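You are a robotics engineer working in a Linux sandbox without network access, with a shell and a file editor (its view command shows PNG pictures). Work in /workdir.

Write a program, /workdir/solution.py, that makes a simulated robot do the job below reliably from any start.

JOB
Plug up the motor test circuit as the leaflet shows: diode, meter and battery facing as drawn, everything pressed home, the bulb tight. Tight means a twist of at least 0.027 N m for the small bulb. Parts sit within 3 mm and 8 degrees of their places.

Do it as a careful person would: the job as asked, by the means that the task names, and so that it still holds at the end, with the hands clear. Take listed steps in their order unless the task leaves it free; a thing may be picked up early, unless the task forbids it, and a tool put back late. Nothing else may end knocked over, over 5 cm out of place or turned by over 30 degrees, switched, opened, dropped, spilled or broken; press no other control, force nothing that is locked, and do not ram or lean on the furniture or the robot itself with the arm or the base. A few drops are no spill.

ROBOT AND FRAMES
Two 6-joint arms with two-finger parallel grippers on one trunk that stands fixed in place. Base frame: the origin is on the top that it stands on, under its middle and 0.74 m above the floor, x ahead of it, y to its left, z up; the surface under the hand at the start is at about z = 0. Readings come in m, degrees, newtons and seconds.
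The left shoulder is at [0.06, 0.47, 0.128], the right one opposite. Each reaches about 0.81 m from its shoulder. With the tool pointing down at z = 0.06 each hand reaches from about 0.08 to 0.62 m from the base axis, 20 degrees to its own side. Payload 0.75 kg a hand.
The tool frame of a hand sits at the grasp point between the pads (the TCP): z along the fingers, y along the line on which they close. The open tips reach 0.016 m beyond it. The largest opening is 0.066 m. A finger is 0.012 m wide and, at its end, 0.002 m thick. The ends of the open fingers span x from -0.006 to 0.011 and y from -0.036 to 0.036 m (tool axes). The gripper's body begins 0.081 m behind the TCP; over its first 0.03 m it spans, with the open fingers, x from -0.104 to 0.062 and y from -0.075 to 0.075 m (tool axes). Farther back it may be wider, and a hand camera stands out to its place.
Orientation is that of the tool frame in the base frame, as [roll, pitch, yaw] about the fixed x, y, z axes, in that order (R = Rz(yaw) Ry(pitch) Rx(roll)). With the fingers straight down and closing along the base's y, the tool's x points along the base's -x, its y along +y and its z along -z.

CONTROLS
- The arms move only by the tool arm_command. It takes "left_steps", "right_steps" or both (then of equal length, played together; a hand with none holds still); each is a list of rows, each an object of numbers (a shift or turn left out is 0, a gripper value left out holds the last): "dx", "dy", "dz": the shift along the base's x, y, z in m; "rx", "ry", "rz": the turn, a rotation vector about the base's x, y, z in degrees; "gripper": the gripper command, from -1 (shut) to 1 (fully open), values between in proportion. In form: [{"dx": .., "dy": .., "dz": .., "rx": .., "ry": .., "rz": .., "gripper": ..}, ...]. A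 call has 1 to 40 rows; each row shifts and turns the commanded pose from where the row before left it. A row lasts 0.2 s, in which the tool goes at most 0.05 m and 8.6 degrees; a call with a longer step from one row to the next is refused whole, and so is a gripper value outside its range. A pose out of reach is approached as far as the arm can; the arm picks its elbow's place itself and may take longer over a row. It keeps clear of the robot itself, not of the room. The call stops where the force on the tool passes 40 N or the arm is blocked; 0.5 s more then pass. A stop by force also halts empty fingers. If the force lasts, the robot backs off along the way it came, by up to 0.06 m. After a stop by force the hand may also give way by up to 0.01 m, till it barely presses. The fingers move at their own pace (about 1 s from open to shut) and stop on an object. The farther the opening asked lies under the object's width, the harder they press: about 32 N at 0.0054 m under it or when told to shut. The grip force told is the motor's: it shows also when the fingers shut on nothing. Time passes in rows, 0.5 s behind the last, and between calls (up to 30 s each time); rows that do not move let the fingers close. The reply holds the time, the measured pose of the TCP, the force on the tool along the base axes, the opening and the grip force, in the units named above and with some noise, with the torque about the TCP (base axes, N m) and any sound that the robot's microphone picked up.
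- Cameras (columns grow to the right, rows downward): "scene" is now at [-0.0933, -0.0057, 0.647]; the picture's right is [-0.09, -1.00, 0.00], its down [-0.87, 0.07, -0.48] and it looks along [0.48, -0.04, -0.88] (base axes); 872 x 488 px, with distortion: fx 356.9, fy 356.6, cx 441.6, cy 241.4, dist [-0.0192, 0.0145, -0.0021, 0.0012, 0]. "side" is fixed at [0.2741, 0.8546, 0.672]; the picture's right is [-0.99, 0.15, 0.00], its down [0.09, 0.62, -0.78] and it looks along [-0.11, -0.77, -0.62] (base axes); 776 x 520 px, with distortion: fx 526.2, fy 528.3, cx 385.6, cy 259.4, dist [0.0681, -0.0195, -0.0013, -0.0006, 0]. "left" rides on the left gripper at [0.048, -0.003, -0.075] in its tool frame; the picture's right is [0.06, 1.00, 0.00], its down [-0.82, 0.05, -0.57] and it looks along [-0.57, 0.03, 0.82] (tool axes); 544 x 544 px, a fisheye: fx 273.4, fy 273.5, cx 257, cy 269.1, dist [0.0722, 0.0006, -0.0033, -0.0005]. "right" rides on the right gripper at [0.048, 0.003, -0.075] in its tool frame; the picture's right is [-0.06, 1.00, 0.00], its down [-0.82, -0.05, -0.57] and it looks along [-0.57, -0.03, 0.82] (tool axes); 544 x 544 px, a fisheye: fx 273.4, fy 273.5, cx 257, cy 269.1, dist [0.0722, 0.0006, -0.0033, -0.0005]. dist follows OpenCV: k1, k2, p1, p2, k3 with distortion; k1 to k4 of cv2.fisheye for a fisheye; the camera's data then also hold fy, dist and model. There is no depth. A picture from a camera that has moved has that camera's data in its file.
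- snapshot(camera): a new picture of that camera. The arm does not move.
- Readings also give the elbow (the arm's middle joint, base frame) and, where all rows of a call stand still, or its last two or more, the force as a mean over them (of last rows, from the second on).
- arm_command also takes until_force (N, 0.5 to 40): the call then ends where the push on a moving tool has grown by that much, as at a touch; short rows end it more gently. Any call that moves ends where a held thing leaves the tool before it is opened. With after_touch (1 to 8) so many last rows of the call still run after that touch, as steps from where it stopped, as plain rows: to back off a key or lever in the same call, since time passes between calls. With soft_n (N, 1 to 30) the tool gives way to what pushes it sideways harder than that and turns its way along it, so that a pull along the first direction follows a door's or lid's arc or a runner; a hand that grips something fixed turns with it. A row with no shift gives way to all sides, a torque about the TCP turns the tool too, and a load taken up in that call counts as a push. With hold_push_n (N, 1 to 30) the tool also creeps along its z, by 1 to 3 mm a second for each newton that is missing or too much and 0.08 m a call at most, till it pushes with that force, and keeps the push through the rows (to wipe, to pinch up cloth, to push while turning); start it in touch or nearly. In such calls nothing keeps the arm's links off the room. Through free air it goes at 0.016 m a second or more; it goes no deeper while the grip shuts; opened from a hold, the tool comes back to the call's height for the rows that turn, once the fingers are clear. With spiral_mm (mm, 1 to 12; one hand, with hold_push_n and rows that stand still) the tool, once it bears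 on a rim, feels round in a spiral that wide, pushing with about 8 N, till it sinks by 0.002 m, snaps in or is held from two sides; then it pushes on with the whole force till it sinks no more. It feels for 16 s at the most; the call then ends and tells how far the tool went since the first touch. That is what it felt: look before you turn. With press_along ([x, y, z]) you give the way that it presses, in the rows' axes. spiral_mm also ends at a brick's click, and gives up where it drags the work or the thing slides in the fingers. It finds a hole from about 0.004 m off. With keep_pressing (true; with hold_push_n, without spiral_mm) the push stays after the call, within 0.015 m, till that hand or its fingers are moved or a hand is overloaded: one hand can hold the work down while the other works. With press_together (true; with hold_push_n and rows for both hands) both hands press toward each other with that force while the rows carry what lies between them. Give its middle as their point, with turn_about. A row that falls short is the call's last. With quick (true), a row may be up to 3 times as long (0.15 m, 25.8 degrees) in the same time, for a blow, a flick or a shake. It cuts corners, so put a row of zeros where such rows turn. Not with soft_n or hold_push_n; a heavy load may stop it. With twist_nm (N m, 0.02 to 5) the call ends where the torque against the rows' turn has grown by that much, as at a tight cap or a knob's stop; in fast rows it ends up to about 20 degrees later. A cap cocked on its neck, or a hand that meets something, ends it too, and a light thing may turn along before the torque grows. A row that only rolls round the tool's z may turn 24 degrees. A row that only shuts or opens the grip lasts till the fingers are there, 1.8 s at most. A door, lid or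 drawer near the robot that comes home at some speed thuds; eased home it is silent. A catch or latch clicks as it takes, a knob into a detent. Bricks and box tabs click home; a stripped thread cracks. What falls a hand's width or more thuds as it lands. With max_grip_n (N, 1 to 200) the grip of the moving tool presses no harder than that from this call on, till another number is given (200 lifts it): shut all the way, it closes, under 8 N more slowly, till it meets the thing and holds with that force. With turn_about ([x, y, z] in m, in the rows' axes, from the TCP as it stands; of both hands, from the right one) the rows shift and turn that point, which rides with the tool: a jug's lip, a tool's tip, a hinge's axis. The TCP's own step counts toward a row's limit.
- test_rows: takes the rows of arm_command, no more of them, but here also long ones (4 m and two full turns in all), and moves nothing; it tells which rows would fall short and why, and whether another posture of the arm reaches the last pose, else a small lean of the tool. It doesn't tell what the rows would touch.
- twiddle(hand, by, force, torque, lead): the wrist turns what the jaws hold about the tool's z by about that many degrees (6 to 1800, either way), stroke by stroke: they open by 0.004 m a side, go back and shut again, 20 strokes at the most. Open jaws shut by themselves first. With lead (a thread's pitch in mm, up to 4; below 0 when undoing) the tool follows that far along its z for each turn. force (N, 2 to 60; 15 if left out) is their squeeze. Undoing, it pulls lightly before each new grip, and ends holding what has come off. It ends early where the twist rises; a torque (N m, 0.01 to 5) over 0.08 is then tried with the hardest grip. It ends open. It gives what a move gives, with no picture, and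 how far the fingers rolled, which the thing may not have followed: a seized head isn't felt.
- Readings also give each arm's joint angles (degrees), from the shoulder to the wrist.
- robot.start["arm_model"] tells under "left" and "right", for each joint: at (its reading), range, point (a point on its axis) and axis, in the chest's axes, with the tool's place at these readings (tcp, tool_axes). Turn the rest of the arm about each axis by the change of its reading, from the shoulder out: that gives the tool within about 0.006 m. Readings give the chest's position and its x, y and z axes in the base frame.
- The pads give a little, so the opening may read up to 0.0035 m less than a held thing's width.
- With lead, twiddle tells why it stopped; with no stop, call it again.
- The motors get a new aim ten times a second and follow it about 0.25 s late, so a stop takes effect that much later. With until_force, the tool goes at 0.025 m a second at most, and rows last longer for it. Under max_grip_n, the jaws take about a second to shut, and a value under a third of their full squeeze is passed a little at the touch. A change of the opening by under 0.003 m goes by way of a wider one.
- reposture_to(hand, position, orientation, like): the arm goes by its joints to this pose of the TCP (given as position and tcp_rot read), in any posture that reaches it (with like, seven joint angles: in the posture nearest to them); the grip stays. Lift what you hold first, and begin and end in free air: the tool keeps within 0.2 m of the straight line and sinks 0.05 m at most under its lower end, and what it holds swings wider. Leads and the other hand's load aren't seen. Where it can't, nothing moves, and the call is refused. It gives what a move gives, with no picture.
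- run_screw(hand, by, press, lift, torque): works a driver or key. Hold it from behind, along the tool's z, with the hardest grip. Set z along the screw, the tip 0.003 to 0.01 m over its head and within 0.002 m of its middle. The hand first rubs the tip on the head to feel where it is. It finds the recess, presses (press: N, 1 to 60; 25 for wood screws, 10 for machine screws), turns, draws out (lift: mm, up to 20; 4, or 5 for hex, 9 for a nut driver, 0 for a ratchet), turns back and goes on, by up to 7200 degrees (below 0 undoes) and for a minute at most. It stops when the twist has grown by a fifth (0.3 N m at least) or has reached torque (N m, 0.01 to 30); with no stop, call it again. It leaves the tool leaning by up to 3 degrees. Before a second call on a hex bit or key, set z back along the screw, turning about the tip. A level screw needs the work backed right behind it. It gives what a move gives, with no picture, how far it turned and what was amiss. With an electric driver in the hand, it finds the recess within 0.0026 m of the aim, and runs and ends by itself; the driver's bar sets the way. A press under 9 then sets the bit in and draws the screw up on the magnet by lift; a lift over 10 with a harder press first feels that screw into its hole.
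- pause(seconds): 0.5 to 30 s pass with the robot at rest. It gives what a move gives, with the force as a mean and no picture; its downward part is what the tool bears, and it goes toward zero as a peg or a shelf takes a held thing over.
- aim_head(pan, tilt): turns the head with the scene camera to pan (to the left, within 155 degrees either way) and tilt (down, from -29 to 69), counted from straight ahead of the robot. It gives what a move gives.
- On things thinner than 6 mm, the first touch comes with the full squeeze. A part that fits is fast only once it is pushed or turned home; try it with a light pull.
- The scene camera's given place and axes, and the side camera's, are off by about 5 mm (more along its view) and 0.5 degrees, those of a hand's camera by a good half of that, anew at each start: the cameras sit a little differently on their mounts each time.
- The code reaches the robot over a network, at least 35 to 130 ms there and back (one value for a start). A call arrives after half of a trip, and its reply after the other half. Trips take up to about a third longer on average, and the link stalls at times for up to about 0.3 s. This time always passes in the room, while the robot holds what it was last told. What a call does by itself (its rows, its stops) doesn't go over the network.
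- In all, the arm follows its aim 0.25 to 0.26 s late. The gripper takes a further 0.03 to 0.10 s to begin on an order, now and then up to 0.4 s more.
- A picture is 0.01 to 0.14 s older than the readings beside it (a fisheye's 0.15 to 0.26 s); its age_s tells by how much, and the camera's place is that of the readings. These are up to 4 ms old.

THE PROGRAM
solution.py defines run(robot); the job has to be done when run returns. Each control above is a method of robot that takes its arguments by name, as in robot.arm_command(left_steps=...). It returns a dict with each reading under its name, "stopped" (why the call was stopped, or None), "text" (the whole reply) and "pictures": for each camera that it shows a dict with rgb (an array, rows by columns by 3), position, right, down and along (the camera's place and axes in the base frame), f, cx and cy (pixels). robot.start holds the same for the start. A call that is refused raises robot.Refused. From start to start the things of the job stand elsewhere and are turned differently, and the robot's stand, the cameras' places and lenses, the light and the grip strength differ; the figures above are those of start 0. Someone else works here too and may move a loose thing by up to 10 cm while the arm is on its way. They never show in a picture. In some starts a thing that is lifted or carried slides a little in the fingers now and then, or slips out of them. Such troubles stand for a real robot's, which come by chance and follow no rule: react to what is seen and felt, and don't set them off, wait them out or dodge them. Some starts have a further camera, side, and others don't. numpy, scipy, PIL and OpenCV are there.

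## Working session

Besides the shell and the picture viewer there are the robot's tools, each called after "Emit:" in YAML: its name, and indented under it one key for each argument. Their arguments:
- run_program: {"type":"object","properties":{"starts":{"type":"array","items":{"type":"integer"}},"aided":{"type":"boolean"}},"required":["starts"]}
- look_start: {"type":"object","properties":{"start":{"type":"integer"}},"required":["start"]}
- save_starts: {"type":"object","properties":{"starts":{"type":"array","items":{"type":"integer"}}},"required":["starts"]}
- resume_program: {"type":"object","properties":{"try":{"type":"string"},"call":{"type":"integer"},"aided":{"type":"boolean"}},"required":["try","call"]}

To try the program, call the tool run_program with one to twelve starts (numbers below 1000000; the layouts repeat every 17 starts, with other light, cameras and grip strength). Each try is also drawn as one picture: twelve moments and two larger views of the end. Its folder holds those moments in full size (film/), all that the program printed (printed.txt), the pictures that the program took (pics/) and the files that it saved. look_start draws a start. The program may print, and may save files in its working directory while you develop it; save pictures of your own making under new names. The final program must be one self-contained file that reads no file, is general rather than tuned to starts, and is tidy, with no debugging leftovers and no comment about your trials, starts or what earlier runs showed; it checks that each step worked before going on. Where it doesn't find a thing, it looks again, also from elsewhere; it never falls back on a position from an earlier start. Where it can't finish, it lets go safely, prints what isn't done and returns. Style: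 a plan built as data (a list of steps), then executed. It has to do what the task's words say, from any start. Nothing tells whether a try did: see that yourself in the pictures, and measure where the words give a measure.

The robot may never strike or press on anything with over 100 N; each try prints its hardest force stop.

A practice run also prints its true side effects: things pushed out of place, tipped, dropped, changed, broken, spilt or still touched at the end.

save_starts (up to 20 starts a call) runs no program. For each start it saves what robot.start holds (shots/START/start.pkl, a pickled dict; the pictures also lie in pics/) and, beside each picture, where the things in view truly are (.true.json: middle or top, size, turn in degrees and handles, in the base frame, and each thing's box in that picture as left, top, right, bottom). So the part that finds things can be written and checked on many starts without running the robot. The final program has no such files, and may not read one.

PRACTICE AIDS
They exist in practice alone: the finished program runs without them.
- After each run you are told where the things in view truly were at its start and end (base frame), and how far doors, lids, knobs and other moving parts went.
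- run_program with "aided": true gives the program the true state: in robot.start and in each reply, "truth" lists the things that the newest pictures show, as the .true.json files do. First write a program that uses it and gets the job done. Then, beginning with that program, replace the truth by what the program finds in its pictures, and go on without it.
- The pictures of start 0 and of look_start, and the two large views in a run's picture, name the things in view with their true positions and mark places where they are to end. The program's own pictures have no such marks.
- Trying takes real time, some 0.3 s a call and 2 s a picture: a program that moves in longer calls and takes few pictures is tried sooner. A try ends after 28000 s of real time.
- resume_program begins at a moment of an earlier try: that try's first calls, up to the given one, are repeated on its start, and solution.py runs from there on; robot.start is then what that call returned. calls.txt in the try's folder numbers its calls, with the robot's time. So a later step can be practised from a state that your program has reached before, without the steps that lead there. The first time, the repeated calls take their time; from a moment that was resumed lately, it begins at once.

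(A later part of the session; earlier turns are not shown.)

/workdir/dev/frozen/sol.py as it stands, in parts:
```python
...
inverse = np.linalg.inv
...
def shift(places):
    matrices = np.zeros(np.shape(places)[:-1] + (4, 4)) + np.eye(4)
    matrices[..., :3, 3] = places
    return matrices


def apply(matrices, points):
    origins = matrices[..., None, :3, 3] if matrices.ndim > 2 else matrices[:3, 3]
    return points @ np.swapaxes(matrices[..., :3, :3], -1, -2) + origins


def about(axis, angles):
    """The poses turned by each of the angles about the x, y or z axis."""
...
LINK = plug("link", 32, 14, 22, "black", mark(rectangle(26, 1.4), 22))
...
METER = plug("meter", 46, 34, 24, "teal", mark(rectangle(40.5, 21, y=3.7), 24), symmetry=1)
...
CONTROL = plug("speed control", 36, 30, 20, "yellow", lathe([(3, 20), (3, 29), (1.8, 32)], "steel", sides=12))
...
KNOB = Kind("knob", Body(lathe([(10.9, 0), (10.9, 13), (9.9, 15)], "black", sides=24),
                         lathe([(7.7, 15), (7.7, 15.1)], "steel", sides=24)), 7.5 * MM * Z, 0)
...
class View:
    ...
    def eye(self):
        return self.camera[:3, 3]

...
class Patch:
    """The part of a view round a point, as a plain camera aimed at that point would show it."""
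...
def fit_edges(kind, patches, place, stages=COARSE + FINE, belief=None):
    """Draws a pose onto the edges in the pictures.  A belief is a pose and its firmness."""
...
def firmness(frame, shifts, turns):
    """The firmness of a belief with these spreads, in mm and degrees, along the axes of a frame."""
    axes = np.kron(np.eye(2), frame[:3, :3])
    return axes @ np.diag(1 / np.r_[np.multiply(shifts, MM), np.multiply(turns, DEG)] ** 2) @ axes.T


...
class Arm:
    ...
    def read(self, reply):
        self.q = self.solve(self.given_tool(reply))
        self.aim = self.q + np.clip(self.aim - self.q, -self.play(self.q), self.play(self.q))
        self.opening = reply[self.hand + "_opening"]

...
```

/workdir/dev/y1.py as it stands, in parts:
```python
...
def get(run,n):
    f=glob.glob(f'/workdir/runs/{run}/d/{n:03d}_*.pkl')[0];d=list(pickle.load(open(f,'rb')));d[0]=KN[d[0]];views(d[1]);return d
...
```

```bash
cd /workdir/dev; cat src/50_arm.py src/60_space.py src/58_survey.py
```

```text
# ---------------------------------------------------------------- the arms

UPPER_ARM, FOREARM, WRIST, BEND = 0.30585, 0.3, 0.1999, 11.227 * DEG
ELBOW_RADIUS, WRIST_RADIUS = 62 * MM, 35 * MM
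LOWEST = np.array([-170, -95, 28, -168, 15, -168]) * DEG
HIGHEST = np.array([170, 67, 160, 168, 120, 168]) * DEG
# How far the command must lead each joint to overcome its friction; then, for each metre of
# lever that the arm's weight has on the joint, how much that lead grows and how far the joint sags.
PLAY = np.array([0.13, 0.55, 0.4, 0.12, 0.17, 0.18]) * DEG
BINDING = np.array([0, 0.9, 0, 0, 0, 0]) * DEG
SAG = np.array([0, 2.2, 1.4, 6.0, 1.15, 0]) * DEG
# How far the robot eases the command off after a push.
GIVE = 7 * MM
FULL_ROLL = 162 * DEG
STILL = [{"dx": 0}]


def given_camera(picture):
    return pose(axes_from(picture["along"], np.array(picture["down"])), picture["position"])


class Arm:
    """The geometry of an arm with its calibration, and its state as last read."""

    def __init__(self, hand, start):
        self.hand, self.side = hand, 1 if hand == "right" else -1
        self.shoulder = np.array([0.06, -0.47 * self.side, 0.128])
        self.base, self.offsets = np.eye(4), np.zeros(6)
        self.mount = inverse(self.given_tool(start)) @ given_camera(start["pictures"][hand])
        self.eye, self.white = self.mount, np.full(3, 200.0)
        self.q = self.aim = self.solve(self.given_tool(start))
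        self.load, self.grasp, self.mishaps = None, None, []
        self.read(start)

    def given_tool(self, reply):
        rotation = Rotation.from_euler("xyz", reply[self.hand + "_tcp_rot"], degrees=True)
        return pose(rotation.as_matrix(), reply[self.hand + "_position"])

    def read(self, reply):
        self.q = self.solve(self.given_tool(reply))
        self.aim = self.q + np.clip(self.aim - self.q, -self.play(self.q), self.play(self.q))
        self.opening = reply[self.hand + "_opening"]

    def links(self, q):
        """The poses of upper arm, forearm and tool in the robot's base frame."""
        q = np.moveaxis(q, -1, 0)
        upper = shift(self.shoulder) @ about(Z, self.side * q[0]) @ about(Y, q[1] + BEND)
        fore = upper @ shift(UPPER_ARM * Z) @ about(Y, q[2] - BEND)
        wrist = fore @ shift(FOREARM * Z) @ about(Z, self.side * q[3]) @ about(Y, q[4]) @ about(Z, self.side * q[5])
        return upper, fore, wrist @ shift(WRIST * Z)

    def solve(self, tools):
        """The joint angles for these tool poses in the robot's base frame."""
        x, y, z = np.moveaxis(tools[..., :3, 3] - WRIST * tools[..., :3, 2] - self.shoulder, -1, 0)
        heading = np.arctan2(y, x)
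        bend = np.arccos(np.clip((x * x + y * y + z * z - UPPER_ARM ** 2 - FOREARM ** 2) / (2 * UPPER_ARM * FOREARM), -1, 1))
        lean = np.arctan2(np.hypot(x, y), z) - np.arctan2(FOREARM * np.sin(bend), UPPER_ARM + FOREARM * np.cos(bend))
        w = about(Y, -lean - bend) @ about(Z, -heading) @ tools
        return np.stack([self.side * heading, lean - BEND, bend + BEND, self.side * np.arctan2(w[..., 1, 2], w[..., 0, 2]),
                         np.arccos(np.clip(w[..., 2, 2], -1, 1)), self.side * np.arctan2(w[..., 2, 1], -w[..., 2, 0])], -1)

    def tool_at(self, q):
        return self.base @ self.links(q + self.offsets)[2]

    def joints_for(self, tools):
        return self.solve(inverse(self.base) @ tools) - self.offsets

    @property
    def tool(self):
        return self.tool_at(self.q)

    def elbow(self, q):
        """The middle of the elbow's bulge, which lies behind the joint."""
        heading, lean = np.moveaxis((q + self.offsets)[..., :2] * [self.side, 1], -1, 0)
        way = np.stack([np.sin(lean) * np.cos(heading), np.sin(lean) * np.sin(heading), np.cos(lean)], -1)
        return apply(self.base, self.shoulder + UPPER_ARM * np.cos(BEND) * way)

    def strain(self, tools):
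        """A cost that grows as these poses near the joints' limits, the shoulder, the wall or an earlier mishap."""
        q = self.joints_for(tools)
        palm = apply(tools, PALM.corners[:24]) - apply(self.base, self.shoulder)
        shoulder = np.linalg.norm(np.maximum(palm, [-1, -1, 0.037]) - 0.037 * Z, axis=-1).min(-1) - 0.106
        wall = np.minimum(self.elbow(q)[..., 1] - ELBOW_RADIUS, (tools @ shift(-WRIST * Z))[..., 1, 3] - WRIST_RADIUS) - WALL
        room = np.minimum(q - LOWEST, HIGHEST - q) / (np.array([20, 10, 20, 20, 15, 15]) * DEG)
        room = np.concatenate([room, np.stack([shoulder, shoulder, wall - 14 * MM], -1) / 0.035], -1)
        mishaps = sum((distance(tools, tool) < 25 * MM) & (angle(tools, tool) < 25 * DEG) for tool in self.mishaps)
        return np.where(room.min(-1) > 0, np.sum(np.maximum(1 - room, 0) ** 2, -1) + 2 * mishaps, np.inf)

    def cloud(self, q):
        """Points on the elbow, the forearm, the hand and its load at each of these joint angles."""
        _, fore, tool = (self.base @ link for link in self.links(q + self.offsets))
        points = [hand_cloud(self.opening)[::4]] + ([apply(self.load.place, self.load.kind.body.corners[::3])] if self.load else [])
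        elbow = self.elbow(q)[..., None, :] + ELBOW_RADIUS * np.r_[np.eye(3), -np.eye(3)]
        return np.concatenate([elbow, apply(fore, LIMB.cloud[::2]), apply(tool, np.vstack(points))], -2)

    def solid(self, q, loaded=True):
        upper, fore, tool = (self.base @ link for link in self.links(q + self.offsets))
        load = [self.load.kind.body.at(tool @ self.load.place)] if self.load and loaded else []
        return joined([LIMB.at(upper), LIMB.at(fore), hand_solid(self.opening).at(tool), *load])

    def levers(self, q):
        _, fore, tool = self.links(q + 1e-5 * np.eye(7, 6))
        heights = tool[:, 2, 3] - 0.12 * tool[:, 2, 2] + 0.8 * fore[:, 2, 3]
        return (heights[6] - heights[:6]) / 1e-5

    def play(self, q):
        return PLAY + BINDING * np.abs(self.levers(q))

    def command(self, aim):
        """The commanded pose under which the joints sag to the aim."""
        return self.links(aim - SAG * self.levers(aim))[2]

    def slacken(self, rise=0.0):
        """Notes that the robot has made the measured pose the commanded one, and then given way upward."""
        self.aim = self.solve(shift(rise * Z) @ self.links(self.q)[2]) + SAG * self.levers(self.q)

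    def rows_to(self, aim):
        a, b = self.command(self.aim), self.command(aim)
        count = int(max(distance(a, b) / 0.049, angle(a, b) / (8.5 * DEG))) + 1
        step = np.r_[b[:3, 3] - a[:3, 3], turn_vector(b @ inverse(a)) / DEG] / count
        self.aim = aim
        return [dict(zip(("dx", "dy", "dz", "rx", "ry", "rz"), step.tolist())) for _ in range(count)]

    def rows_along(self, path):
        """Rows that take the joints along a path; each joint is led by its play."""
        rows = []
        for last, q in zip([self.q, *path], path):
            rows += self.rows_to(q + np.where(np.abs(q - last) > 0.02 * DEG, np.sign(q - last) * self.play(q), self.aim - last))
        return rows


def eased(count):
    """Shares of a way for so many rows, with a gentle start and end."""
    steps = np.r_[0.5, np.ones(count), 0.5, 0.2]
    return np.cumsum(steps) / steps.sum()


class Rig:
    """The robot's controls, in terms of the bench frame; it counts the parts heard to snap home and not to pop out."""

    def __init__(self, robot):
        self.robot = robot
        self.arms = [Arm(hand, robot.start) for hand in HANDS]
        self.snaps = 0

    def other(self, arm):
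        return self.arms[arm is self.arms[0]]

    def call(self, control, **arguments):
        try:
            reply = getattr(self.robot, control)(**arguments)
        except self.robot.Refused as refusal:
            raise Setback(f"{control} was refused: {refusal}") from refusal
        for arm in self.arms:
            arm.read(reply)
        self.snaps += reply.get("heard", "").count("snap") - reply.get("heard", "").count("pop")
        return reply

    def play(self, arm, rows, **options):
        for first in range(0, len(rows), 40):
            reply = self.call("arm_command", **{arm.hand + "_steps": rows[first:first + 40]}, **options)
            if reply["stopped"] or "out of reach" in reply["text"]:
                arm.slacken()
                raise Setback(f"the {arm.hand} arm was stopped: {reply['stopped'] or 'out of reach'}")
        return reply

    def run_along(self, arm, path):
        rows = arm.rows_along(path)
        lead = arm.aim - path[-1]
        self.play(arm, rows)
        arm.aim = arm.q + lead

    def follow(self, arm, corners):
        """Moves the joints in straight lines through these joint angles, slowing down at each."""
        shares = np.linspace(0, 1, 9)[1:]
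        fine = np.vstack([arm.q] + [a + shares[:, None] * (b - a) for a, b in zip([arm.q, *corners], corners)])
        tools = arm.tool_at(fine)
        rows = np.array([max(distance(a, b) / 0.045, angle(a, b) / (8 * DEG)) for a, b in zip(tools, tools[1:])])
        rows = np.r_[0, np.cumsum(rows + 0.3 * np.isin(np.arange(len(rows)) % 8, (0, 7)))]
        self.run_along(arm, np.array([np.interp(eased(int(rows[-1])) * rows[-1], rows, joint) for joint in fine.T]).T)

    def glide(self, arm, goal, pace=15 * MM):
        """Moves the tool in a straight line, by about the pace in each row."""
        start = arm.tool
        rows = max(distance(start, goal) / pace, angle(start, goal) / (6 * DEG))
        tools = np.array([between(start, goal, share) for share in (eased(int(rows)) if rows > 0.7 else [1])])
        path = arm.joints_for(tools)
        if np.abs(np.diff([arm.q, *path], axis=0)).max() > 40 * DEG or path[:, 2].min() < BEND + DEG:
            raise Setback(f"the {arm.hand} arm cannot go there in a straight line")
        self.run_along(arm, path)

    def approach(self, arm, goal, way, distances=(12 * MM, 4 * MM, 0), within=MM):
        """Comes up to a pose along a direction, in stages of which each mends the error of the last."""
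        stages = [(short, 0) for short in distances[:-1]] + [(distances[-1], within * k) for k in (1, 1, 1.2, 1.5, 2, 2.5)]
        for short, tolerance in stages:
            aim = shift(-short * way) @ goal
            self.glide(arm, aim, 10 * MM)
            miss = (aim - arm.tool)[:3, 3]
            if np.linalg.norm(miss - 0.55 * (miss @ way) * way) < tolerance:
                return
            if miss @ way > 8.5 * MM or np.linalg.norm(miss) > 16 * MM:
                break
        raise Setback(f"the {arm.hand} hand is held up")

    def bear_down(self, arm, push, rows=STILL * 12, **options):
        """Plays the rows while the tool is lowered until it pushes with this force."""
        reply = self.call("arm_command", **{arm.hand + "_steps": rows}, hold_push_n=push,
                          press_along=[0, 0, -1], **options)
        arm.slacken(GIVE if reply["stopped"] else 0)
        return reply

    def feel_in(self, arm, push, depth, width):
        """Lowers a held part, feels for its hole unless it sinks by the depth, pushes it in and eases off.

        A part that bears on a rim skids as the joints give; it then starts anew, a little to the other side.
        """
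        top = arm.tool
        self.bear_down(arm, 2, STILL * 8)
        went = (arm.tool - top)[:3, 3]
        skid = went * [1, 1, 0] * (np.hypot(*went[:2]) > 2.2 * MM)
        if skid.any():
            self.glide(arm, shift(9 * MM * Z) @ arm.tool)
            self.approach(arm, shift(-0.5 * skid) @ top, -Z, (4 * MM, 0), 1.3 * MM)
        if -went[2] > depth and not skid.any():
            reply = self.bear_down(arm, push)
        else:
            reply = self.bear_down(arm, push, STILL, spiral_mm=width)
        if not reply["stopped"]:
            self.call("arm_command", **{arm.hand + "_steps": STILL * 6}, soft_n=2)
            arm.slacken()

    def wipe(self, arm, move):
        """Lowers the tool to a light touch and keeps that up over a level move."""
        row = dict(zip(("dx", "dy"), (move @ arm.base[:3, :2] / 8).tolist()))
        self.bear_down(arm, 2, STILL * 10 + [row] * 8 + STILL)

    def wind(self, arm, sense, twist):
        """Rolls the wrist to its end, clockwise for sense 1; tells how far it got and whether the twist stopped it."""
        start = arm.side * arm.q[5]
        count = int((FULL_ROLL - sense * start) / (10 * DEG))
        row = dict(zip(("rx", "ry", "rz"), (10 * sense * arm.command(arm.aim)[:3, 2]).tolist()))
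        reply = self.bear_down(arm, 1.5, [row] * count + STILL, twist_nm=twist)
        return arm.side * arm.q[5] - start, "torque" in (reply["stopped"] or "")

    def spread(self, arm, opening):
        rows = [{"gripper": float(np.clip(2 * opening / WIDEST - 1, -1, 1))}]
        if all(self.call("arm_command", **{arm.hand + "_steps": rows})["stopped"] for _ in range(3)):
            raise Setback(f"the {arm.hand} fingers are held up")

    def shut(self, arm, force):
        """Takes the strain off the joints, so that the hand will not creep, and shuts the fingers."""
        self.play(arm, arm.rows_to(arm.q) + [{"gripper": -1}], max_grip_n=force)

    def look(self, arm, slack=0.7 * MM):
        """A view from the camera of this hand."""
        picture = self.robot.snapshot(camera=arm.hand)["pictures"][arm.hand]
        other = self.other(arm)
        blockers = [finger_solid(arm.opening).at(arm.tool), other.solid(other.q, loaded=False)]
        return View(picture, arm.tool @ arm.eye, arm.white, blockers, slack)


# ---------------------------------------------------------------- getting about

# No loose part reaches above this level; the hands travel over it.
CLUTTER = Body(box(3000, 3000, -100, 66))
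DOWN = about(Y, np.pi)


@dataclass(eq=False)
class Part:
    """A part and its pose: on the bench or, while it is held, in the tool's frame.

    With it go the views that it was measured in, the log odds that it does not face the other way,
    its pose in the hand when it was last known to move there, and whether it has snapped home.
    """
    kind: Kind
    place: np.ndarray
    views: list = field(default_factory=list)
    sureness: float = 0.0
    anchor: np.ndarray = None
    home: bool = False

    @property
    def core(self):
        return apply(self.place, self.kind.core)

    @property
    def solid(self):
        return self.kind.body.at(self.place)


def parking(arm):
    return arm.base @ shift([0.27, -0.5 * arm.side, 0.28]) @ DOWN


class Space:
    """What stands on the bench, and ways for the arms that keep clear of it."""

    def __init__(self, rig, stand):
        self.rig = rig
        self.furniture = joined([BACKDROP, STANDS.at(stand)])
        self.loose, self.seated, self.errand = [], [], None
        self.dice = np.random.default_rng(0)

    def obstacles(self, without=()):
        return joined([FIXTURE, self.furniture, *[p.solid for p in self.loose + self.seated if p not in without]])

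    def taken(self):
        """The room that is known to be taken up by something other than the bench."""
        return joined([self.furniture, *[part.solid for part in self.loose + self.seated]])

    def ground(self):
        return joined([FIXTURE, *[part.solid for part in self.seated]])

    def lying(self, kind):
        return [part for part in self.loose if part.kind is kind]

    def skyline(self):
        return joined([CLUTTER, self.furniture, *[part.solid for part in self.seated]])

    def raised(self, arm, q):
        """These joint angles, or those that lift the hand straight up out of the clutter."""
        lift = CLUTTER.corners[:, 2].max() + 22 * MM - arm.cloud(q)[:, 2].min()
        return arm.joints_for(shift(lift * Z) @ arm.tool_at(q)) if lift > 5 * MM else q

    def way(self, arm, goal):
        """Joint angles through which the arm gets to the goal, or None."""
        other = self.rig.other(arm)
        hazards = ((self.skyline(), 15 * MM), (other.solid(other.q), 45 * MM))
        last = arm.joints_for(goal)
        start, end = self.raised(arm, arm.q), self.raised(arm, last)

        def pinch(corners):
            """By how much a way lacks the berth due to the hazards; less is due near its ends."""
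            cloud = arm.cloud(np.vstack([np.linspace(a, b, 14) for a, b in zip(corners, corners[1:])]))
            gone = np.r_[0, np.cumsum(np.linalg.norm(np.diff(cloud, axis=0), axis=-1).max(1))]
            lack = 0
            for solid, berth in hazards:
                gaps = np.array([solid.near(points.mean(0), 0.55).gaps(points).min() for points in cloud])
                ends = np.minimum(gaps[0] + 0.1 * gone, gaps[-1] + 0.1 * (gone[-1] - gone))
                lack = max(lack, np.max(np.minimum(berth, ends - 2 * MM) - gaps) * 15 * MM / berth)
            return lack

        detours = self.dice.normal(size=(60, 6)) * np.linspace(0.05, 0.6, 60)[:, None] * [1, 0.6, 0.6, 1, 0.6, 1]
        middles = [[]] + [[arm.joints_for(shift(lift * Z) @ arm.tool_at(q)) for q in (start, end)] for lift in (0.04, 0.09)]
        least, best = 7 * MM, None
        for middle in middles + [[q] for q in np.clip((start + end) / 2 + detours, LOWEST, HIGHEST)]:
            if least > 0 and all(np.all((q >= LOWEST) & (q <= HIGHEST)) for q in middle):
                lack = pinch([start, *middle, end])
                if lack < least:
                    least, best = lack, [arm.q, start, *middle, end, last]
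        return best and [b for a, b in zip(best, best[1:]) if b is not a]

    def travel(self, arm, goal):
        other, self.errand = self.rig.other(arm), (arm, goal)
        if not other.load and min(arm.side * (other.tool - tool)[1, 3] for tool in (arm.tool, goal)) < 0.3:
            self.park(other)
        corners = self.way(arm, goal)
        if not corners:
            raise Setback(f"no free way for the {arm.hand} arm")
        self.rig.follow(arm, corners)

    def park(self, arm):
        corners = self.way(arm, parking(arm)) if distance(arm.tool, parking(arm)) > 0.05 else None
        if corners:
            self.rig.follow(arm, corners)

    def viewpoints(self, arm, point):
        """Two tool poses, soon reached, from which the hand's camera sees the point from different sides."""
        leans = [np.eye(4), *about(X, [-0.3, 0.3]), *about(Y, [-0.5, -0.3, 0.25, 0.45])]
        tools = shift(point) @ products(about(Z, np.arange(12) * 30 * DEG), DOWN, leans, shift([-0.005, 0, -0.075]))
        lowest = apply(tools, finger_cloud(WIDEST)[::8])[..., 2].min(1)
        tools = shift(np.maximum(0.086 - lowest, 0)[:, None] * Z) @ tools
        obstacles = joined([self.furniture, *[part.solid for part in self.seated]])
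        q = arm.joints_for(tools)
        eyes = (tools @ arm.eye)[:, :3, 3]
        hidden = [joined([FIXTURE, obstacles]).hits(eye, point[None], 4 * MM).min() < 0.85 for eye in eyes]
        costs = arm.strain(tools) + 2.0 * np.array(hidden) + 1.5 * (1 - unit(eyes - point)[:, 2])
        costs[obstacles.gaps(apply(tools, hand_cloud(WIDEST)[::4])).min(1) < 18 * MM] = np.inf
        apart = np.arccos(np.clip(unit(eyes - point) @ unit(eyes - point).T, -1, 1))
        total = (costs + 0.15 * np.abs(q - arm.q).max(1))[:, None] + costs + 0.3 * np.abs(q[:, None] - q).max(2) \
            + 6 * np.maximum(36 * DEG - apart, 0)
        i, j = np.unravel_index(total.argmin(), total.shape)
        return total[i, j], [tools[i], tools[j]]

    def awkwardness(self, arm, tools):
        return arm.strain(tools) + tightness(self.furniture.gaps(apply(tools, PALM.cloud[::9])).min(1), 10 * MM, 30 * MM)

    def free_spot(self, arm, attitude):
        """A pose with this lean of the tool, over a level and empty spot that is easy to get at, and the spot's height."""
        grid, obstacles = level_grid(-0.05 * X, 0.2, 0.5, 5 * MM), self.obstacles()
        free = [np.array([obstacles.gaps(row + z * MM * Z) > 0 for row in grid]) for z in (6, 16, 26)]
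        on_mat = np.array([FIXTURE.gaps(row + 6 * MM * Z) < 0 for row in grid])
        room = np.max([cv2.distanceTransform(np.uint8(floor & free[1] & free[2]), cv2.DIST_L2, 5) * 5 * MM
                       for floor in (free[0], on_mat)], 0)
        grid[..., 2] = 12 * MM * on_mat
        room, spots = np.minimum(room[4:-4:3, 4:-4:3], 55 * MM).ravel(), grid[4:-4:3, 4:-4:3].reshape(-1, 3)
        yaws, options = about(Z, np.arange(8) * 45 * DEG), []
        for i in np.flatnonzero(room >= room.max() - 20 * MM):
            grips = products(shift(spots[i] + 0.02 * Z), yaws, DOWN, about(Y, [-0.5, 0, 0.5]))
            tools = products(shift(spots[i] + 0.1 * Z), yaws, pose(attitude[:3, :3]))
            costs = arm.strain(tools) + self.awkwardness(arm, shift(-0.08 * Z) @ tools)
            cost = costs.min() + np.minimum(self.awkwardness(arm, grips), 4).mean() - room[i] / (10 * MM)
            options.append((cost, tools[costs.argmin()], spots[i, 2]))
        return min(options, key=lambda option: option[0])[1:]

    def way_out(self, arm, part, tool):
        """The level shift by which a part, drawn along by the tool in this pose, gains most room."""
        moves = about(Z, np.arange(16) * 22.5 * DEG)[:, :3, 0] * 35 * MM
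        points, walls = apply(part.place, part.kind.body.cloud[::3]), self.obstacles([part]).beside(part.core)
        gaps = [np.minimum(walls.gaps(points + share * moves[:, None]).min(1), 25 * MM) for share in (0.3, 0.6, 1)]
        return moves[np.argmin(np.minimum(self.awkwardness(arm, shift(moves) @ tool), 9) - np.mean(gaps, 0) / (4 * MM))]


# ---------------------------------------------------------------- finding parts

class Survey:
    """Pictures of the table laid flat on it and blended, to pick out the spots that have a part's colour."""
    PITCH = 2 * MM

    def __init__(self, views):
        self.views = views
        self.points = level_grid(-0.02 * X, 0.3, 0.58, self.PITCH)
        shape = self.points.shape[:2]
        floors = np.max([top * (FIXTURE.gaps(self.points[::2, ::2] + (top - MM) * Z) < 0) for top in (12 * MM, BOARD_TOP)], 0)
        self.points[..., 2] = cv2.blur(cv2.resize(floors, shape[::-1]), (5, 5)) + 14 * MM
        total, weights = np.zeros(self.points.shape), np.zeros(shape)
        for view in views:
            sight = view.eye - self.points
            sharpness = view.focus[0] * sight[..., 2] ** 2 / np.linalg.norm(sight, axis=-1) ** 3
            weight = view.grid_shows(self.points, 4) * sharpness ** 3
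            total += weight[..., None] * view.colours(self.points)
            weights += weight
        self.seen = weights > 0
        self.tone = tones(total / (weights[..., None] + 1))
        self.usual = commonness(self.tone, self.seen)

    def spots(self, kind):
        """Points that look like the part from afar, each with a score, the likeliest first."""
        odds = colour_odds(self.tone, self.usual, kind.colour)
        odds = cv2.GaussianBlur(np.float32(np.maximum(odds + 1, 0) * self.seen), (0, 0), 1)
        filled = cv2.morphologyEx(odds, cv2.MORPH_CLOSE, np.ones((5, 5)))
        span = round((2 * kind.body.radius + 25 * MM) / self.PITCH)
        large = np.maximum(*[cv2.morphologyEx(filled, cv2.MORPH_OPEN, np.ones(bar)) for bar in ((1, span), (span, 1))])
        scores = cv2.GaussianBlur(np.maximum(odds - large, 0), (0, 0), 0.3 * kind.girth / self.PITCH)
        peaks = (scores >= cv2.dilate(scores, np.ones((11, 11)))) & (scores > 0.05)
        order = np.argsort(-scores[peaks])
        return self.points[peaks][order], scores[peaks][order]

    def likeness(self, kind, point):
        """How well the two best views of a point agree with the part lying there."""
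        views = [view for view in self.views if view.shows(level_grid(point, 0.015, 0.015, 0.015)[::2, ::2].reshape(-1, 3)).all()]
        views.sort(key=lambda view: np.linalg.norm(view.eye - point) / view.focus[0] / unit(view.eye - point)[2] ** 0.5)
        return Search(kind, views[:2], point, FIXTURE).resting_poses(np.arange(-12, 13, 3) * MM)[2].max() if views else 0.0

    def leads(self, kind, taken):
        """The points outside the taken solid at which the part may lie, and a score for each."""
        points, scores = self.spots(kind)
        free = (taken.gaps(points) > 4 * MM) & (taken.gaps(points * [1, 1, 0] + 4 * MM * Z) > -3 * MM)
        free &= scores > 0.15 * scores[free].max(initial=0)
        most = 20 if kind.symmetry else 45
        return [(point, self.likeness(kind, point) + 25 * score) for point, score in zip(points[free][:most], scores[free])]
```

```bash
cd /workdir/dev; cat trace.py; cat y1.py; cat x5.py; cat full.py; cat build.py
```

```text
"""Dev instrumentation: logs calls and fits of a built solution module."""
import os;os.environ['OPENBLAS_NUM_THREADS']='1'
import time,pickle,functools,traceback,sys
import numpy as np,cv2
cv2.setNumThreads(1)
np.set_printoptions(suppress=True,linewidth=220,precision=1)
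S={'t':0,'n':0,'img':0,'robot':None,'truth':{}}
def log(*a):
    with open('trace.txt','a') as f:print('%3d %5.1f'%(S['n'],S['t']),*a,file=f)
def slim(m,v):
    import copy;w=copy.copy(v);w.rgb=cv2.imencode('.png',v.rgb)[1];return w
def draw(m,kind,place,view,n=260):
    c=m.apply(place,kind.body.middle);p=m.Patch(view,c,kind.body.radius-8e-3);im=(255*np.clip(p.light**.4545*.85,0,1)**.75).astype(np.uint8);f=n/im.shape[0];im=cv2.resize(im,(n,n),interpolation=cv2.INTER_CUBIC)
    o=m.Outline(kind.body,place,p,np.zeros(2),4)
    if len(o.points):
        for (u,v),r in zip((o.start+.5)*f-.5,o.rim):
            if 0<=u<n-1 and 0<=v<n-1:im[int(round(v)),int(round(u))]=(255,0,255) if r else(0,255,255)
    return im
def err(m,a,b,frame=None):
    R=np.eye(3) if frame is None else frame[:3,:3].T
    return '%s %s'%(R@(a-b)[:3,3]*1000,np.degrees(R@m.turn_vector(a@m.inverse(b))))
def show(m,tag,kind,place,views,text=''):
    S['img']+=1;ims=[draw(m,kind,place,v) for v in views];cv2.putText(ims[0],'%d %s %s'%(S['img'],tag,text),(2,12),0,.42,(255,0,0))
    os.makedirs('f',exist_ok=True);cv2.imwrite('f/%03d.jpg'%S['img'],np.hstack(ims)[:,:,::-1]);return S['img']
T0=time.time()
def checkpoint(m,w,step):
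    os.makedirs('c',exist_ok=True);K=m.KINDS.index
    d=dict(n=S['n'],step=m.PLAN.index(step),stand=w.scout.stand,arms=[{k:v for k,v in a.__dict__.items() if k not in('load','grasp')} for a in w.rig.arms],
           loose=[(K(p.kind),p.place,[slim(m,v) for v in p.views]) for p in w.space.loose],seated=[(K(p.kind),p.place) for p in w.space.seated])
    pickle.dump(d,open('c/%03d.pkl'%S['n'],'wb'))
def restore(m,robot,path):
    d=pickle.load(open(path,'rb'));rig=object.__new__(m.Rig);rig.robot=robot;rig.snaps=0;rig.arms=[]
    for a in d['arms']:x=object.__new__(m.Arm);x.__dict__.update(a,load=None,grasp=None,mishaps=[]);rig.arms.append(x)
    sc=object.__new__(m.Scout);sc.rig,sc.stand,sc.duds,sc.letdowns,sc.survey=rig,d['stand'],[],[],None;sc.space=m.Space(rig,sc.stand)
    for a in rig.arms:a.read(robot.start)
    for k,p,V in d['loose']:
        for v in V:v.rgb=cv2.imdecode(v.rgb,1)
        sc.space.loose.append(m.Part(m.KINDS[k],p,V))
    sc.space.seated=[m.Part(m.KINDS[k],p,home=True) for k,p in d['seated']];rig.snaps=len(d['seated']);S['n']=d['n'];return m.Worker(rig,sc),d['step']
def spy(robot):
    class R:
        start=robot.start;Refused=robot.Refused
        def __getattr__(s,n):return getattr(robot,n)
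        def snapshot(s,**k):
            r=robot.snapshot(**k);S['truth']=r.get('truth') or [];return r
    return R()
def board():
    T=S['truth'];B=[t for t in T if 'board' in t['name']]
    if B:
        c=np.array(B[0]['centre']);log(' TRUTH board',B[0]['centre'],B[0]['yaw'],*['%s(%d,%d z%d t%d y%d)'%(t['name'].replace(' plug','').split()[-1],*np.round((np.array(t['centre'])-c)[:2]*1000),round(t['foot_top_z'][0]*1000),t['tilt'],t['yaw']) for t in T if t is not B[0] and np.all(np.abs(np.array(t['centre'])-c)[:2]<[.09,.15])])
def install(m):
    def wrap(owner,name):
        def deco(g):
            f=getattr(owner,name);setattr(owner,name,functools.wraps(f)(lambda *a,**k:g(f,*a,**k)))
        return deco
    @wrap(m.Rig,'call')
    def _(f,self,control,**k):
        r=f(self,control,**k);S['t']=r['time'];S['n']+=1;S['reply']=r
        with open('calls.pkl','ab') as g:pickle.dump((control,k,{a:b for a,b in r.items() if a not in('pictures','text','arm_model')}),g)
        extra=[l for l in r['text'].split('\n') if not l.startswith(('left_','right_','time','chest','head','truth')) and 'allow a turn' not in l and 'stops so far' not in l and l.strip()];extra=[e.replace('it sank and bears again, or is held from two sides','sank').replace('tool went since the first touch','went') for e in extra]
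        if extra or r['stopped']:log('   !',control,[e[:200] for e in extra])
        return r
    @wrap(m.Rig,'look')
    def _(f,self,arm,*a,**k):
        v=f(self,arm,*a,**k);S['n']+=1;S['view']=v;return v
    @wrap(m.Scout,'head_view')
    def _(f,*a,**k):
        v=f(*a,**k);S['n']+=1;return v
    @wrap(m.Rig,'follow')
    def _(f,self,arm,c):
        f(self,arm,c);log('  follow',arm.hand,len(c),'q',np.degrees(arm.q).round(),'err',err(m,arm.tool,arm.tool_at(c[-1])))
    @wrap(m.Rig,'glide')
    def _(f,self,arm,g,*a,**k):
        d=m.distance(arm.tool,g);f(self,arm,g,*a,**k);log('  glide',arm.hand,'%.0f'%(d*1000),'err',err(m,arm.tool,g),'dq',np.round(np.degrees(arm.q-arm.joints_for(g)),2).tolist())
    @wrap(m.Rig,'bear_down')
    def _(f,self,arm,push,*a,**k):
        T=arm.tool;n=self.snaps;r=f(self,arm,push,*a,**k);log('  bear',arm.hand,push,k,'snap' if self.snaps>n else '-','went',err(m,arm.tool,T),'open %.1f'%(arm.opening*1000),'part z %.1f'%(1000*(arm.tool@arm.load.place)[2,3]) if arm.load else 'tool %s'%(arm.tool[:3,3]*1000));return r
    @wrap(m.Rig,'wind')
    def _(f,self,arm,*a,**k):
        r=f(self,arm,*a,**k);log('  wind %.0f'%np.degrees(r[0]),r[1],'Tz',S['reply'][arm.hand+'_wrist_torque'][2]);return r
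    for nm in('spread','shut'):
        @wrap(m.Rig,nm)
        def _(f,self,arm,o,nm=nm):
            T={x:x.tool for x in self.arms};f(self,arm,o);log('  '+nm,arm.hand,'%.1f -> %.1f'%(o*(1000 if o<1 else 1),arm.opening*1000),'moved',*[(x.tool-T[x])[:3,3]*1000 for x in self.arms])
    def keep(name,o):
        os.makedirs('d',exist_ok=True);pickle.dump(o,open('d/%03d_%s.pkl'%(S['img'],name),'wb'))
    @wrap(m.Search,'best')
    def _(f,self):
        kind,views,point=self.kind,[p.view for p in self.patches],self.point
        t=time.process_time();b=f(self);i=show(m,'search',kind,b.place,views,'%d %.2f'%(max(b.score,-999),b.share))
        log(' search #%d'%i,kind.name,'at',m.apply(b.place,kind.core)*1000,'tilt %.0f'%np.degrees(np.arccos(np.clip(b.place[2,2],-1,1))),'score %.0f share %.2f'%(b.score,b.share),'cpu %.1f'%(time.process_time()-t))
        keep('search',(kind.name,[slim(m,v) for v in views],point,b.place));return b
    @wrap(m,'refit')
    def _(f,kind,views,place,firm,*a,**k):
        b=f(kind,views,place,firm,*a,**k)
        if S.get('quiet'):return b
        i=show(m,'refit',kind,b.place,views,'%d %.2f'%(max(b.score,-999),b.share))
        log(' refit #%d'%i,kind.name,'moved',err(m,b.place@m.shift(kind.core),place@m.shift(kind.core)),'score %.0f share %.2f'%(b.score,b.share))
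        keep('refit',(kind.name,[slim(m,v) for v in views],place,firm,b.place));return b
    @wrap(m,'search_offered')
    def _(f,kind,own,view,tool,place):
        S['quiet']=1;b=f(kind,own,view,tool,place);S['quiet']=0;i=show(m,'offer',kind,b.place,[view],'%d %.2f'%(max(b.score,-999),b.share))
        log(' offered #%d'%i,kind.name,'moved',err(m,b.place@m.shift(kind.core),place@m.shift(kind.core)),'score %.0f share %.2f'%(b.score,b.share))
        keep('offer',(kind.name,[slim(m,v) for v in(own,view)],place,b.place));return b
    @wrap(m,'search_slid')
    def _(f,kind,view,tool,place):
        b=f(kind,view,tool,place);S['slid']=b;return b
    @wrap(m.Worker,'measure_load')
    def _(f,self,arm,view):
        L=arm.load;kind=L.kind;tool=view.camera@m.inverse(arm.eye);A=tool@L.anchor;old=L.anchor;S['quiet']=1;r=f(self,arm,view);S['quiet']=0;P=tool@L.place;s=S['slid'];C=m.shift(kind.core)
        h=m.fit_edges(kind,[m.Patch(view,m.apply(P,kind.core),kind.reach)],P,m.FINE[1:],(P,m.LOOSE*1e4))
        i=show(m,'grip',kind,P,[view],'%d %.2f'%(max(h.score,-999),h.share))
        log(' inhand #%d'%i,kind.name,r,'SLID' if L.anchor is not old else '','moved(tool)',err(m,P@C,A@C,tool),'score %.0f share %.2f'%(h.score,h.share),'alt',err(m,s.place@C,A@C,tool),'%+.0f'%(s.merit-h.merit),'sure %.0f'%L.sureness)
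        keep('grip',(kind.name,[slim(m,view)],tool,A,P));return r
    @wrap(m.Survey,'leads')
    def _(f,self,kind,*a,**k):
        t=time.process_time();r=f(self,kind,*a,**k);log(' leads',kind.name,len(r),*['(%.0f,%.0f):%.0f'%(p[0]*1000,p[1]*1000,s) for p,s in sorted(r,key=lambda x:-x[1])[:6]],'cpu %.1f'%(time.process_time()-t));return r
    @wrap(m.Worker,'carry_out')
    def _(f,self,step):
        log('=====',step.action.__name__,step.kind.name,step.row,step.column,'cpu %.0f wall %.0f'%(time.process_time(),time.time()-T0));checkpoint(m,self,step);f(self,step);board()
    @wrap(m,'cheapest_route')
    def _(f,kind,arms,a,b,*x,**k):
        c,route=f(kind,arms,a,b,*x,**k)
        log(' route',kind.name,len(a),len(b),'cost %.1f'%c,' '.join('%s/w%d/l%d/c%.1f+%.1f/g%.1f'%(h.arm.hand[0],h.grasp.width*1000+.5,np.degrees(np.arccos(-h.tool[2,2]*.99999)),h.grasp.cost,h.cost,h.gape*1000) for h in route or []));return c,route
    @wrap(m,'registered')
    def _(f,view,*a,**k):
        r=f(view,*a,**k);c=r[1].mean(0) if len(r[1]) else np.zeros(3);log('  registered',len(r[1]),(m.apply(r[0].camera@m.inverse(view.camera),c)-c)*1000);return r
    old=m.Setback.__init__
    def init(self,*a):
        old(self,*a);log('SETBACK',*a);S['setbacks']=S.get('setbacks',0)+1
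        if S['setbacks']>S.get('most',12) or S['t']>S.get('until',1900):S['most']=S['until']=1e9;raise RuntimeError('dev abort')
    m.Setback.__init__=init
import os;os.environ['OPENBLAS_NUM_THREADS']='1'
import sys,pickle,glob,cv2,numpy as np,time
sys.path.insert(0,'/workdir/dev')
import sol;from sol import *
np.set_printoptions(suppress=True,linewidth=220,precision=1)
KN={k.name:k for k in KINDS}
def views(V):
    for v in V:
        if v.rgb.ndim!=3:v.rgb=cv2.imdecode(v.rgb,1)
    return V
def get(run,n):
    f=glob.glob(f'/workdir/runs/{run}/d/{n:03d}_*.pkl')[0];d=list(pickle.load(open(f,'rb')));d[0]=KN[d[0]];views(d[1]);return d
if __name__=='__main__':
    old=sol.fit_edges
    for run,n in(('028_start64',48),('028_start66',2)):
        kind,V,point,place=get(run,n);s=Search(kind,V,point,FIXTURE)
        def fe(*a,**k):
            f=old(*a,**k);print('   ',apply(f.place,kind.core)*1000,(f.place[:3,2]*10).round(),(f.place[:3,0]*10).round(),'%.0f %.2f g %.0f'%(f.score,f.share,s.grounded_score(f)));return f
        sol.fit_edges=fe;b=s.best();print(run,point*1000,b.score)
import os;os.environ['OPENBLAS_NUM_THREADS']='1'
import sys,pickle,glob,time
sys.path.insert(0,'/workdir/dev')
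import sol,trace as tr
from sol import *
np.set_printoptions(suppress=True,linewidth=200,precision=1)
def load(run,n=0):
    d=pickle.load(open(sorted(glob.glob(f'/workdir/runs/{run}/c/*.pkl'))[n],'rb'));rig=object.__new__(Rig);rig.arms=[]
    for a in d['arms']:x=object.__new__(Arm);x.__dict__.update(a,load=None,grasp=None,mishaps=[]);rig.arms.append(x)
    sp=Space(rig,d['stand']);sp.loose=[Part(KINDS[k],p) for k,p,V in d['loose']];sp.seated=[Part(KINDS[k],p) for k,p in d['seated']]
    return rig,sp,d
if __name__=='__main__':
    rig,sp,d=load('023_start33');arm=rig.arms[0];S=apply(arm.base,arm.shoulder);print(S*1000)
    sp.loose=[]
    for kind in(LINK,BULB):
      for r in(.105,.115,.125,.135,.15):
        out=[]
        for yaw in range(0,360,30):
            R=about(Z,yaw*DEG)@about(X,np.pi/2);P=R.copy();P[:3,3]=np.r_[S[:2]+r*np.array([.92,-.39]),0]-R[:3,:3]@kind.core*[1,1,0];P[2,3]=-apply(R,kind.body.corners)[:,2].min()
            p=Part(kind,P);ob=sp.obstacles()
            h=bench_holds([arm],grasps_of(kind),[P],ob);t=bench_holds([arm],touches_of(p),[P],ob)
            out.append('%4.1f/%3.1f'%(h[0].worth if h else np.inf,t[0].cost if t else np.inf))
        print(kind.name,r,*out)
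import sys,importlib.util,traceback,time
def _load(name,path):
    sp=importlib.util.spec_from_file_location(name,path);m=importlib.util.module_from_spec(sp);sys.modules[name]=m;sp.loader.exec_module(m);return m
tr=_load('trace_dev','/workdir/dev/trace.py');sol=_load('sol','/workdir/dev/sol.py');tr.install(sol);log=tr.log
from sol import *
def run(robot):
    try:sol.run(tr.spy(robot))
    except Exception:log(traceback.format_exc());print(traceback.format_exc()[-500:])
    print('cpu %.0f wall %.0f'%(time.process_time(),time.time()-tr.T0))
import glob,sys
src=''.join(open(f).read() for f in sorted(glob.glob('/workdir/dev/src/*.py'))).rstrip()+'\n'
open('/workdir/dev/sol.py','w').write(src)
if len(sys.argv)>1:open('/workdir/solution.py','w').write(src)
```

```bash
cd /workdir/dev; cat src/20_body.py; ls /workdir/runs | tail -40
```

```text
# ---------------------------------------------------------------- solid models

@dataclass
class Piece:
    """A convex solid: a stack of rings of corners, anticlockwise and from the bottom up."""
    rings: np.ndarray
    colour: str = ""
    bevel: float = 0.0


def stack(*floors, colour="", bevel=0.0):
    rings = [[(x, y, z) for x, y in outline] for outline, z in floors]
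    return Piece(np.array(rings, float) * MM, colour, bevel * MM)


def prism(outline, bottom, top, colour="", bevel=0.0):
    return stack((outline, bottom), (outline, top), colour=colour, bevel=bevel)


def rectangle(length, width, x=0.0, y=0.0):
    return [(x + i * length / 2, y + j * width / 2) for i, j in ((-1, -1), (1, -1), (1, 1), (-1, 1))]


def box(length, width, bottom, top, colour="", x=0.0, y=0.0, bevel=0.0):
    return prism(rectangle(length, width, x, y), bottom, top, colour, bevel)


def lathe(profile, colour="", x=0.0, y=0.0, sides=16):
    around = (np.arange(sides) + 0.5) * 2 * np.pi / sides
    rings = [np.c_[x + r * np.cos(around), y + r * np.sin(around), np.full(sides, z)] for r, z in profile]
    return Piece(np.array(rings) * MM, colour)


def mark(outline, level, colour="white"):
    return prism(outline, level, level + 0.1, colour)


def moved(piece, matrix):
    return Piece(apply(matrix, piece.rings), piece.colour, piece.bevel)


SIGHTS = sphere(300)


class Solid:
    """A union of convex pieces, given by the planes of their faces and each piece's first face."""

    def __init__(self, normals, levels, firsts):
        self.normals, self.levels, self.firsts = normals, levels, firsts

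    def gaps(self, points):
        """How far the points lie outside the solid; below zero inside."""
        heights = self.normals @ points.reshape(-1, 3).T - self.levels[:, None]
        tops = [heights[a:b].max(0) for a, b in zip(self.firsts, [*self.firsts[1:], None])]
        return np.min(tops, 0).reshape(points.shape[:-1])

    def hits(self, eye, points, margin=0.0):
        """Where the rays from the eye enter each piece, as a share of the way to the points."""
        slopes = (points - eye) @ self.normals.T
        shares = (self.levels + margin - self.normals @ eye) / np.where(slopes == 0, 1e-12, slopes)
        enter = np.maximum.reduceat(np.where(slopes < 0, shares, -np.inf), self.firsts, axis=-1)
        leave = np.minimum.reduceat(np.where(slopes >= 0, shares, np.inf), self.firsts, axis=-1)
        return np.where((enter < leave) & (leave > 0), enter, np.inf)

    def at(self, place):
        normals = self.normals @ place[:3, :3].T
        return Solid(normals, self.levels + normals @ place[:3, 3], self.firsts)

    def only(self, keep):
        counts = np.diff([*self.firsts, len(self.levels)])
        faces = np.repeat(keep, counts)
        return Solid(self.normals[faces], self.levels[faces], np.cumsum(counts[keep]) - counts[keep])

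    def near(self, point, radius):
        """Those of the pieces that come within the radius of the point, and at least one."""
        gaps = np.maximum.reduceat(self.normals @ point - self.levels, self.firsts)
        return self.only(gaps <= max(radius, gaps.min()))

    def beside(self, point):
        """The pieces round the point that are neither under it nor over it."""
        return self.only(np.isinf(self.hits(point + Z, point[None])[0])).near(point, 0.08)


def joined(solids):
    starts = np.cumsum([0] + [len(solid.levels) for solid in solids])
    return Solid(np.vstack([solid.normals for solid in solids]), np.hstack([solid.levels for solid in solids]),
                 np.hstack([solid.firsts + start for solid, start in zip(solids, starts)]))


class Body(Solid):
    """A solid with colours, and with points strewn over its edges and faces."""

    def __init__(self, *pieces, spacing=1.5 * MM):
        self.pieces, self.spacing = pieces, spacing
        self.faces = [(index, corners) for index, piece in enumerate(pieces) for corners in self.facets(piece)]
        normals = unit(np.array([np.cross(c, np.roll(c, -1, 0)).sum(0) for _, c in self.faces]))
        super().__init__(normals, np.array([np.max(c @ n) for (_, c), n in zip(self.faces, normals)]),
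                         np.searchsorted([index for index, _ in self.faces], np.arange(len(pieces))))
        self.corners = np.vstack([piece.rings.reshape(-1, 3) for piece in pieces])
        self.colours = np.array([piece.colour for piece in pieces] + [""])
        self.bevels = np.array([piece.bevel for piece in pieces])
        self.middle = (self.corners.min(0) + self.corners.max(0)) / 2
        self.radius = np.linalg.norm(self.corners - self.middle, axis=1).max()

    @staticmethod
    def facets(piece):
        rings = piece.rings
        yield rings[0, ::-1]
        yield rings[-1]
        for low, high in zip(rings, rings[1:]):
            for i in range(len(low)):
                yield np.array([low[i - 1], low[i], high[i], high[i - 1]])

    def first_piece(self, eye, points):
        """The piece that the eye sees in the direction of each point, or -1."""
        shares = self.hits(eye, points)
        return np.where(np.isfinite(shares.min(-1)), shares.argmin(-1), -1)

    @cached_property
    def cloud(self):
        """Points all over the body, to test it against other solids."""
        return np.vstack([self.corners, self.edges[0], self.skin[0]])

    @cached_property
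    def edges(self):
        """Points on the edges: place, direction, the two faces' normals, piece and length."""
        waiting, rows = {}, []
        for (index, corners), normal in zip(self.faces, self.normals):
            for a, b in zip(corners, np.roll(corners, -1, 0)):
                other = waiting.pop((index, b.tobytes(), a.tobytes()), None)
                length = np.linalg.norm(b - a)
                if other is None:
                    waiting[index, a.tobytes(), b.tobytes()] = normal
                elif length > 0.3 * MM:
                    count = max(1, round(length / self.spacing))
                    rows += [np.r_[a + (b - a) * (i + 0.5) / count, (b - a) / length, normal, other, index,
                                   length / count] for i in range(count)]
        rows = np.array(rows)
        return rows[:, 0:3], rows[:, 3:6], rows[:, 6:9], rows[:, 9:12], rows[:, 12].astype(int), rows[:, 13]

    def outline(self, eye):
        """The edges seen from the eye: points, outward directions, whether on a rim, lengths, colours."""
        points, along, first, second, piece, length = self.edges
        sight = unit(points - eye)
        facing = np.sum(first * sight, 1), np.sum(second * sight, 1)
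        rim = (facing[0] < 0) != (facing[1] < 0)
        fold = (np.maximum(*facing) < -0.12) & (np.sum(first * second, 1) < 0.6)
        across = np.cross(along, sight)
        slant = np.linalg.norm(across, axis=1)
        keep = (rim | fold) & (slant > 0.3)
        points, piece, rim, ridge, length = (a[keep] for a in (points, piece, rim, first + second, length * slant))
        out = unit(across[keep] * np.sum(across[keep] * ridge, 1, keepdims=True))
        bevel = self.bevels[piece, None]
        points = points + bevel * (np.where(rim[:, None], out, unit(ridge)) - 1.25 * ridge)
        inner, outer = (self.first_piece(eye, points + side * out) for side in (-0.45 * MM, 0.45 * MM + bevel))
        keep = (inner == piece) & np.where(rim, self.colours[outer] != self.colours[piece], outer == piece)
        return points[keep], out[keep], rim[keep], length[keep] / MM, self.colours[piece[keep]]

    @cached_property
    def skin(self):
        """Points on the open faces: place, normal, piece and area."""
        rows = []
        for index, piece in enumerate(self.pieces):
            fans = [(c[0], c[i], c[i + 1]) for j, c in self.faces if j == index for i in range(1, len(c) - 1)]
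            a, b, c = np.array(fans).transpose(1, 0, 2)
            normals = np.cross(b - a, c - a)
            areas = np.linalg.norm(normals, axis=1) / 2
            count = int(np.clip(areas.sum() / (2 * self.spacing) ** 2, 24, 320))
            k = np.arange(count) + 0.5
            fan = np.searchsorted(np.cumsum(areas), k * areas.sum() / count)
            u, v = k * 0.754878 % 1, k * 0.569840 % 1
            u, v = np.where(u + v > 1, [1 - u, 1 - v], [u, v])[..., None]
            places = a[fan] + u * (b - a)[fan] + v * (c - a)[fan]
            rows.append(np.c_[places, unit(normals[fan]), np.full(count, index), np.full(count, areas.sum() / count)])
        rows = np.vstack(rows)
        rows = rows[self.gaps(rows[:, :3] + 0.05 * MM * rows[:, 3:6]) > 0]
        return rows[:, 0:3], rows[:, 3:6], rows[:, 6].astype(int), rows[:, 7]

    @cached_property
    def exposure(self):
        """For each of the SIGHTS, the area that each point of the skin shows."""
        places, normals, _, areas = self.skin
        free = [self.hits(self.middle + 0.15 * d, places + 0.05 * MM * normals).min(1) > 0.9999 for d in SIGHTS]
        return (np.maximum(SIGHTS @ normals.T, 0) * areas / MM ** 2 * free).astype(np.float32)

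    @cached_property
    def sketches(self):
        """For each of the SIGHTS, some points of the outline with outward directions and weights."""
        rows = []
        for direction in SIGHTS:
            points, out, rim, length, colour = self.outline(self.middle + 0.15 * direction)
            weight = np.cumsum(length * np.where(rim, 1, 0.5) * np.where(colour == "steel", 0.7, 1))
            chosen = np.searchsorted(weight, (np.arange(80) + 0.5) * weight[-1] / 80)
            rows.append(np.c_[points[chosen], out[chosen], np.full(80, weight[-1] / 80)])
        return np.float32(rows)


023_start26
023_start27
023_start28
023_start30
023_start31
023_start32
023_start33
024_start0
025_start34
025_start35
025_start36
025_start37
025_start38
025_start41
025_start43
025_start44
025_start45
025_start47
025_start49
025_start50
026_start34
026_start35
026_start44
026_start47
027_start51
027_start52
027_start53
027_start54
028_start55
028_start56
028_start57
028_start58
028_start59
028_start60
028_start61
028_start62
028_start63
028_start64
028_start66
028_start67
```

```bash
cd /workdir/dev; cat > y3.py <<'E'
from y1 import *
import re
def cases():
    out=[]
    for f in sorted(glob.glob('/workdir/runs/028_start*/trace.txt')):
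        for m in re.finditer(r'inhand #(\d+) ([a-z ]+?) (True|False)',open(f).read()):
            if m[2] in('link','diode','resistor','fuse','speed control','meter','knob'):out.append((f.split('/')[-2],int(m[1]),m[2]))
    return out
def job(c):
    kind,V,tool,A,P=get(*c[:2]);firm=firmness(tool,(1.5,1,1.5),(1.5,.7,1.5));pt=[Patch(V[0],apply(P,kind.core),kind.reach)]
    T=shift(kind.core)@np.array([np.eye(4),about(X,np.pi),about(Y,np.pi),about(X,np.pi/2),about(X,-np.pi/2)])@shift(-kind.core)
    F=[fit_edges(kind,pt,P@t,belief=(P@t,firm)) for t in T[:3 if kind in(LINK,CONTROL,METER,KNOB) else 5]]
    return c,[(f.score,f.share) for f in F],(inverse(tool)@P)[:3,2]
if __name__=='__main__':
    C=cases();print(len(C));C=[c for i,c in enumerate(C) if c[2]=='link' or i%2==0 or c[0]=='028_start66']
    R=[job(c) for c in C];pickle.dump(R,open('y3.pkl','wb'))
E
nohup python3 y3.py > y3.log 2>&1 &
sleep 120; cat y3.log; ls y3.pkl
```

```text
457
y3.pkl
```

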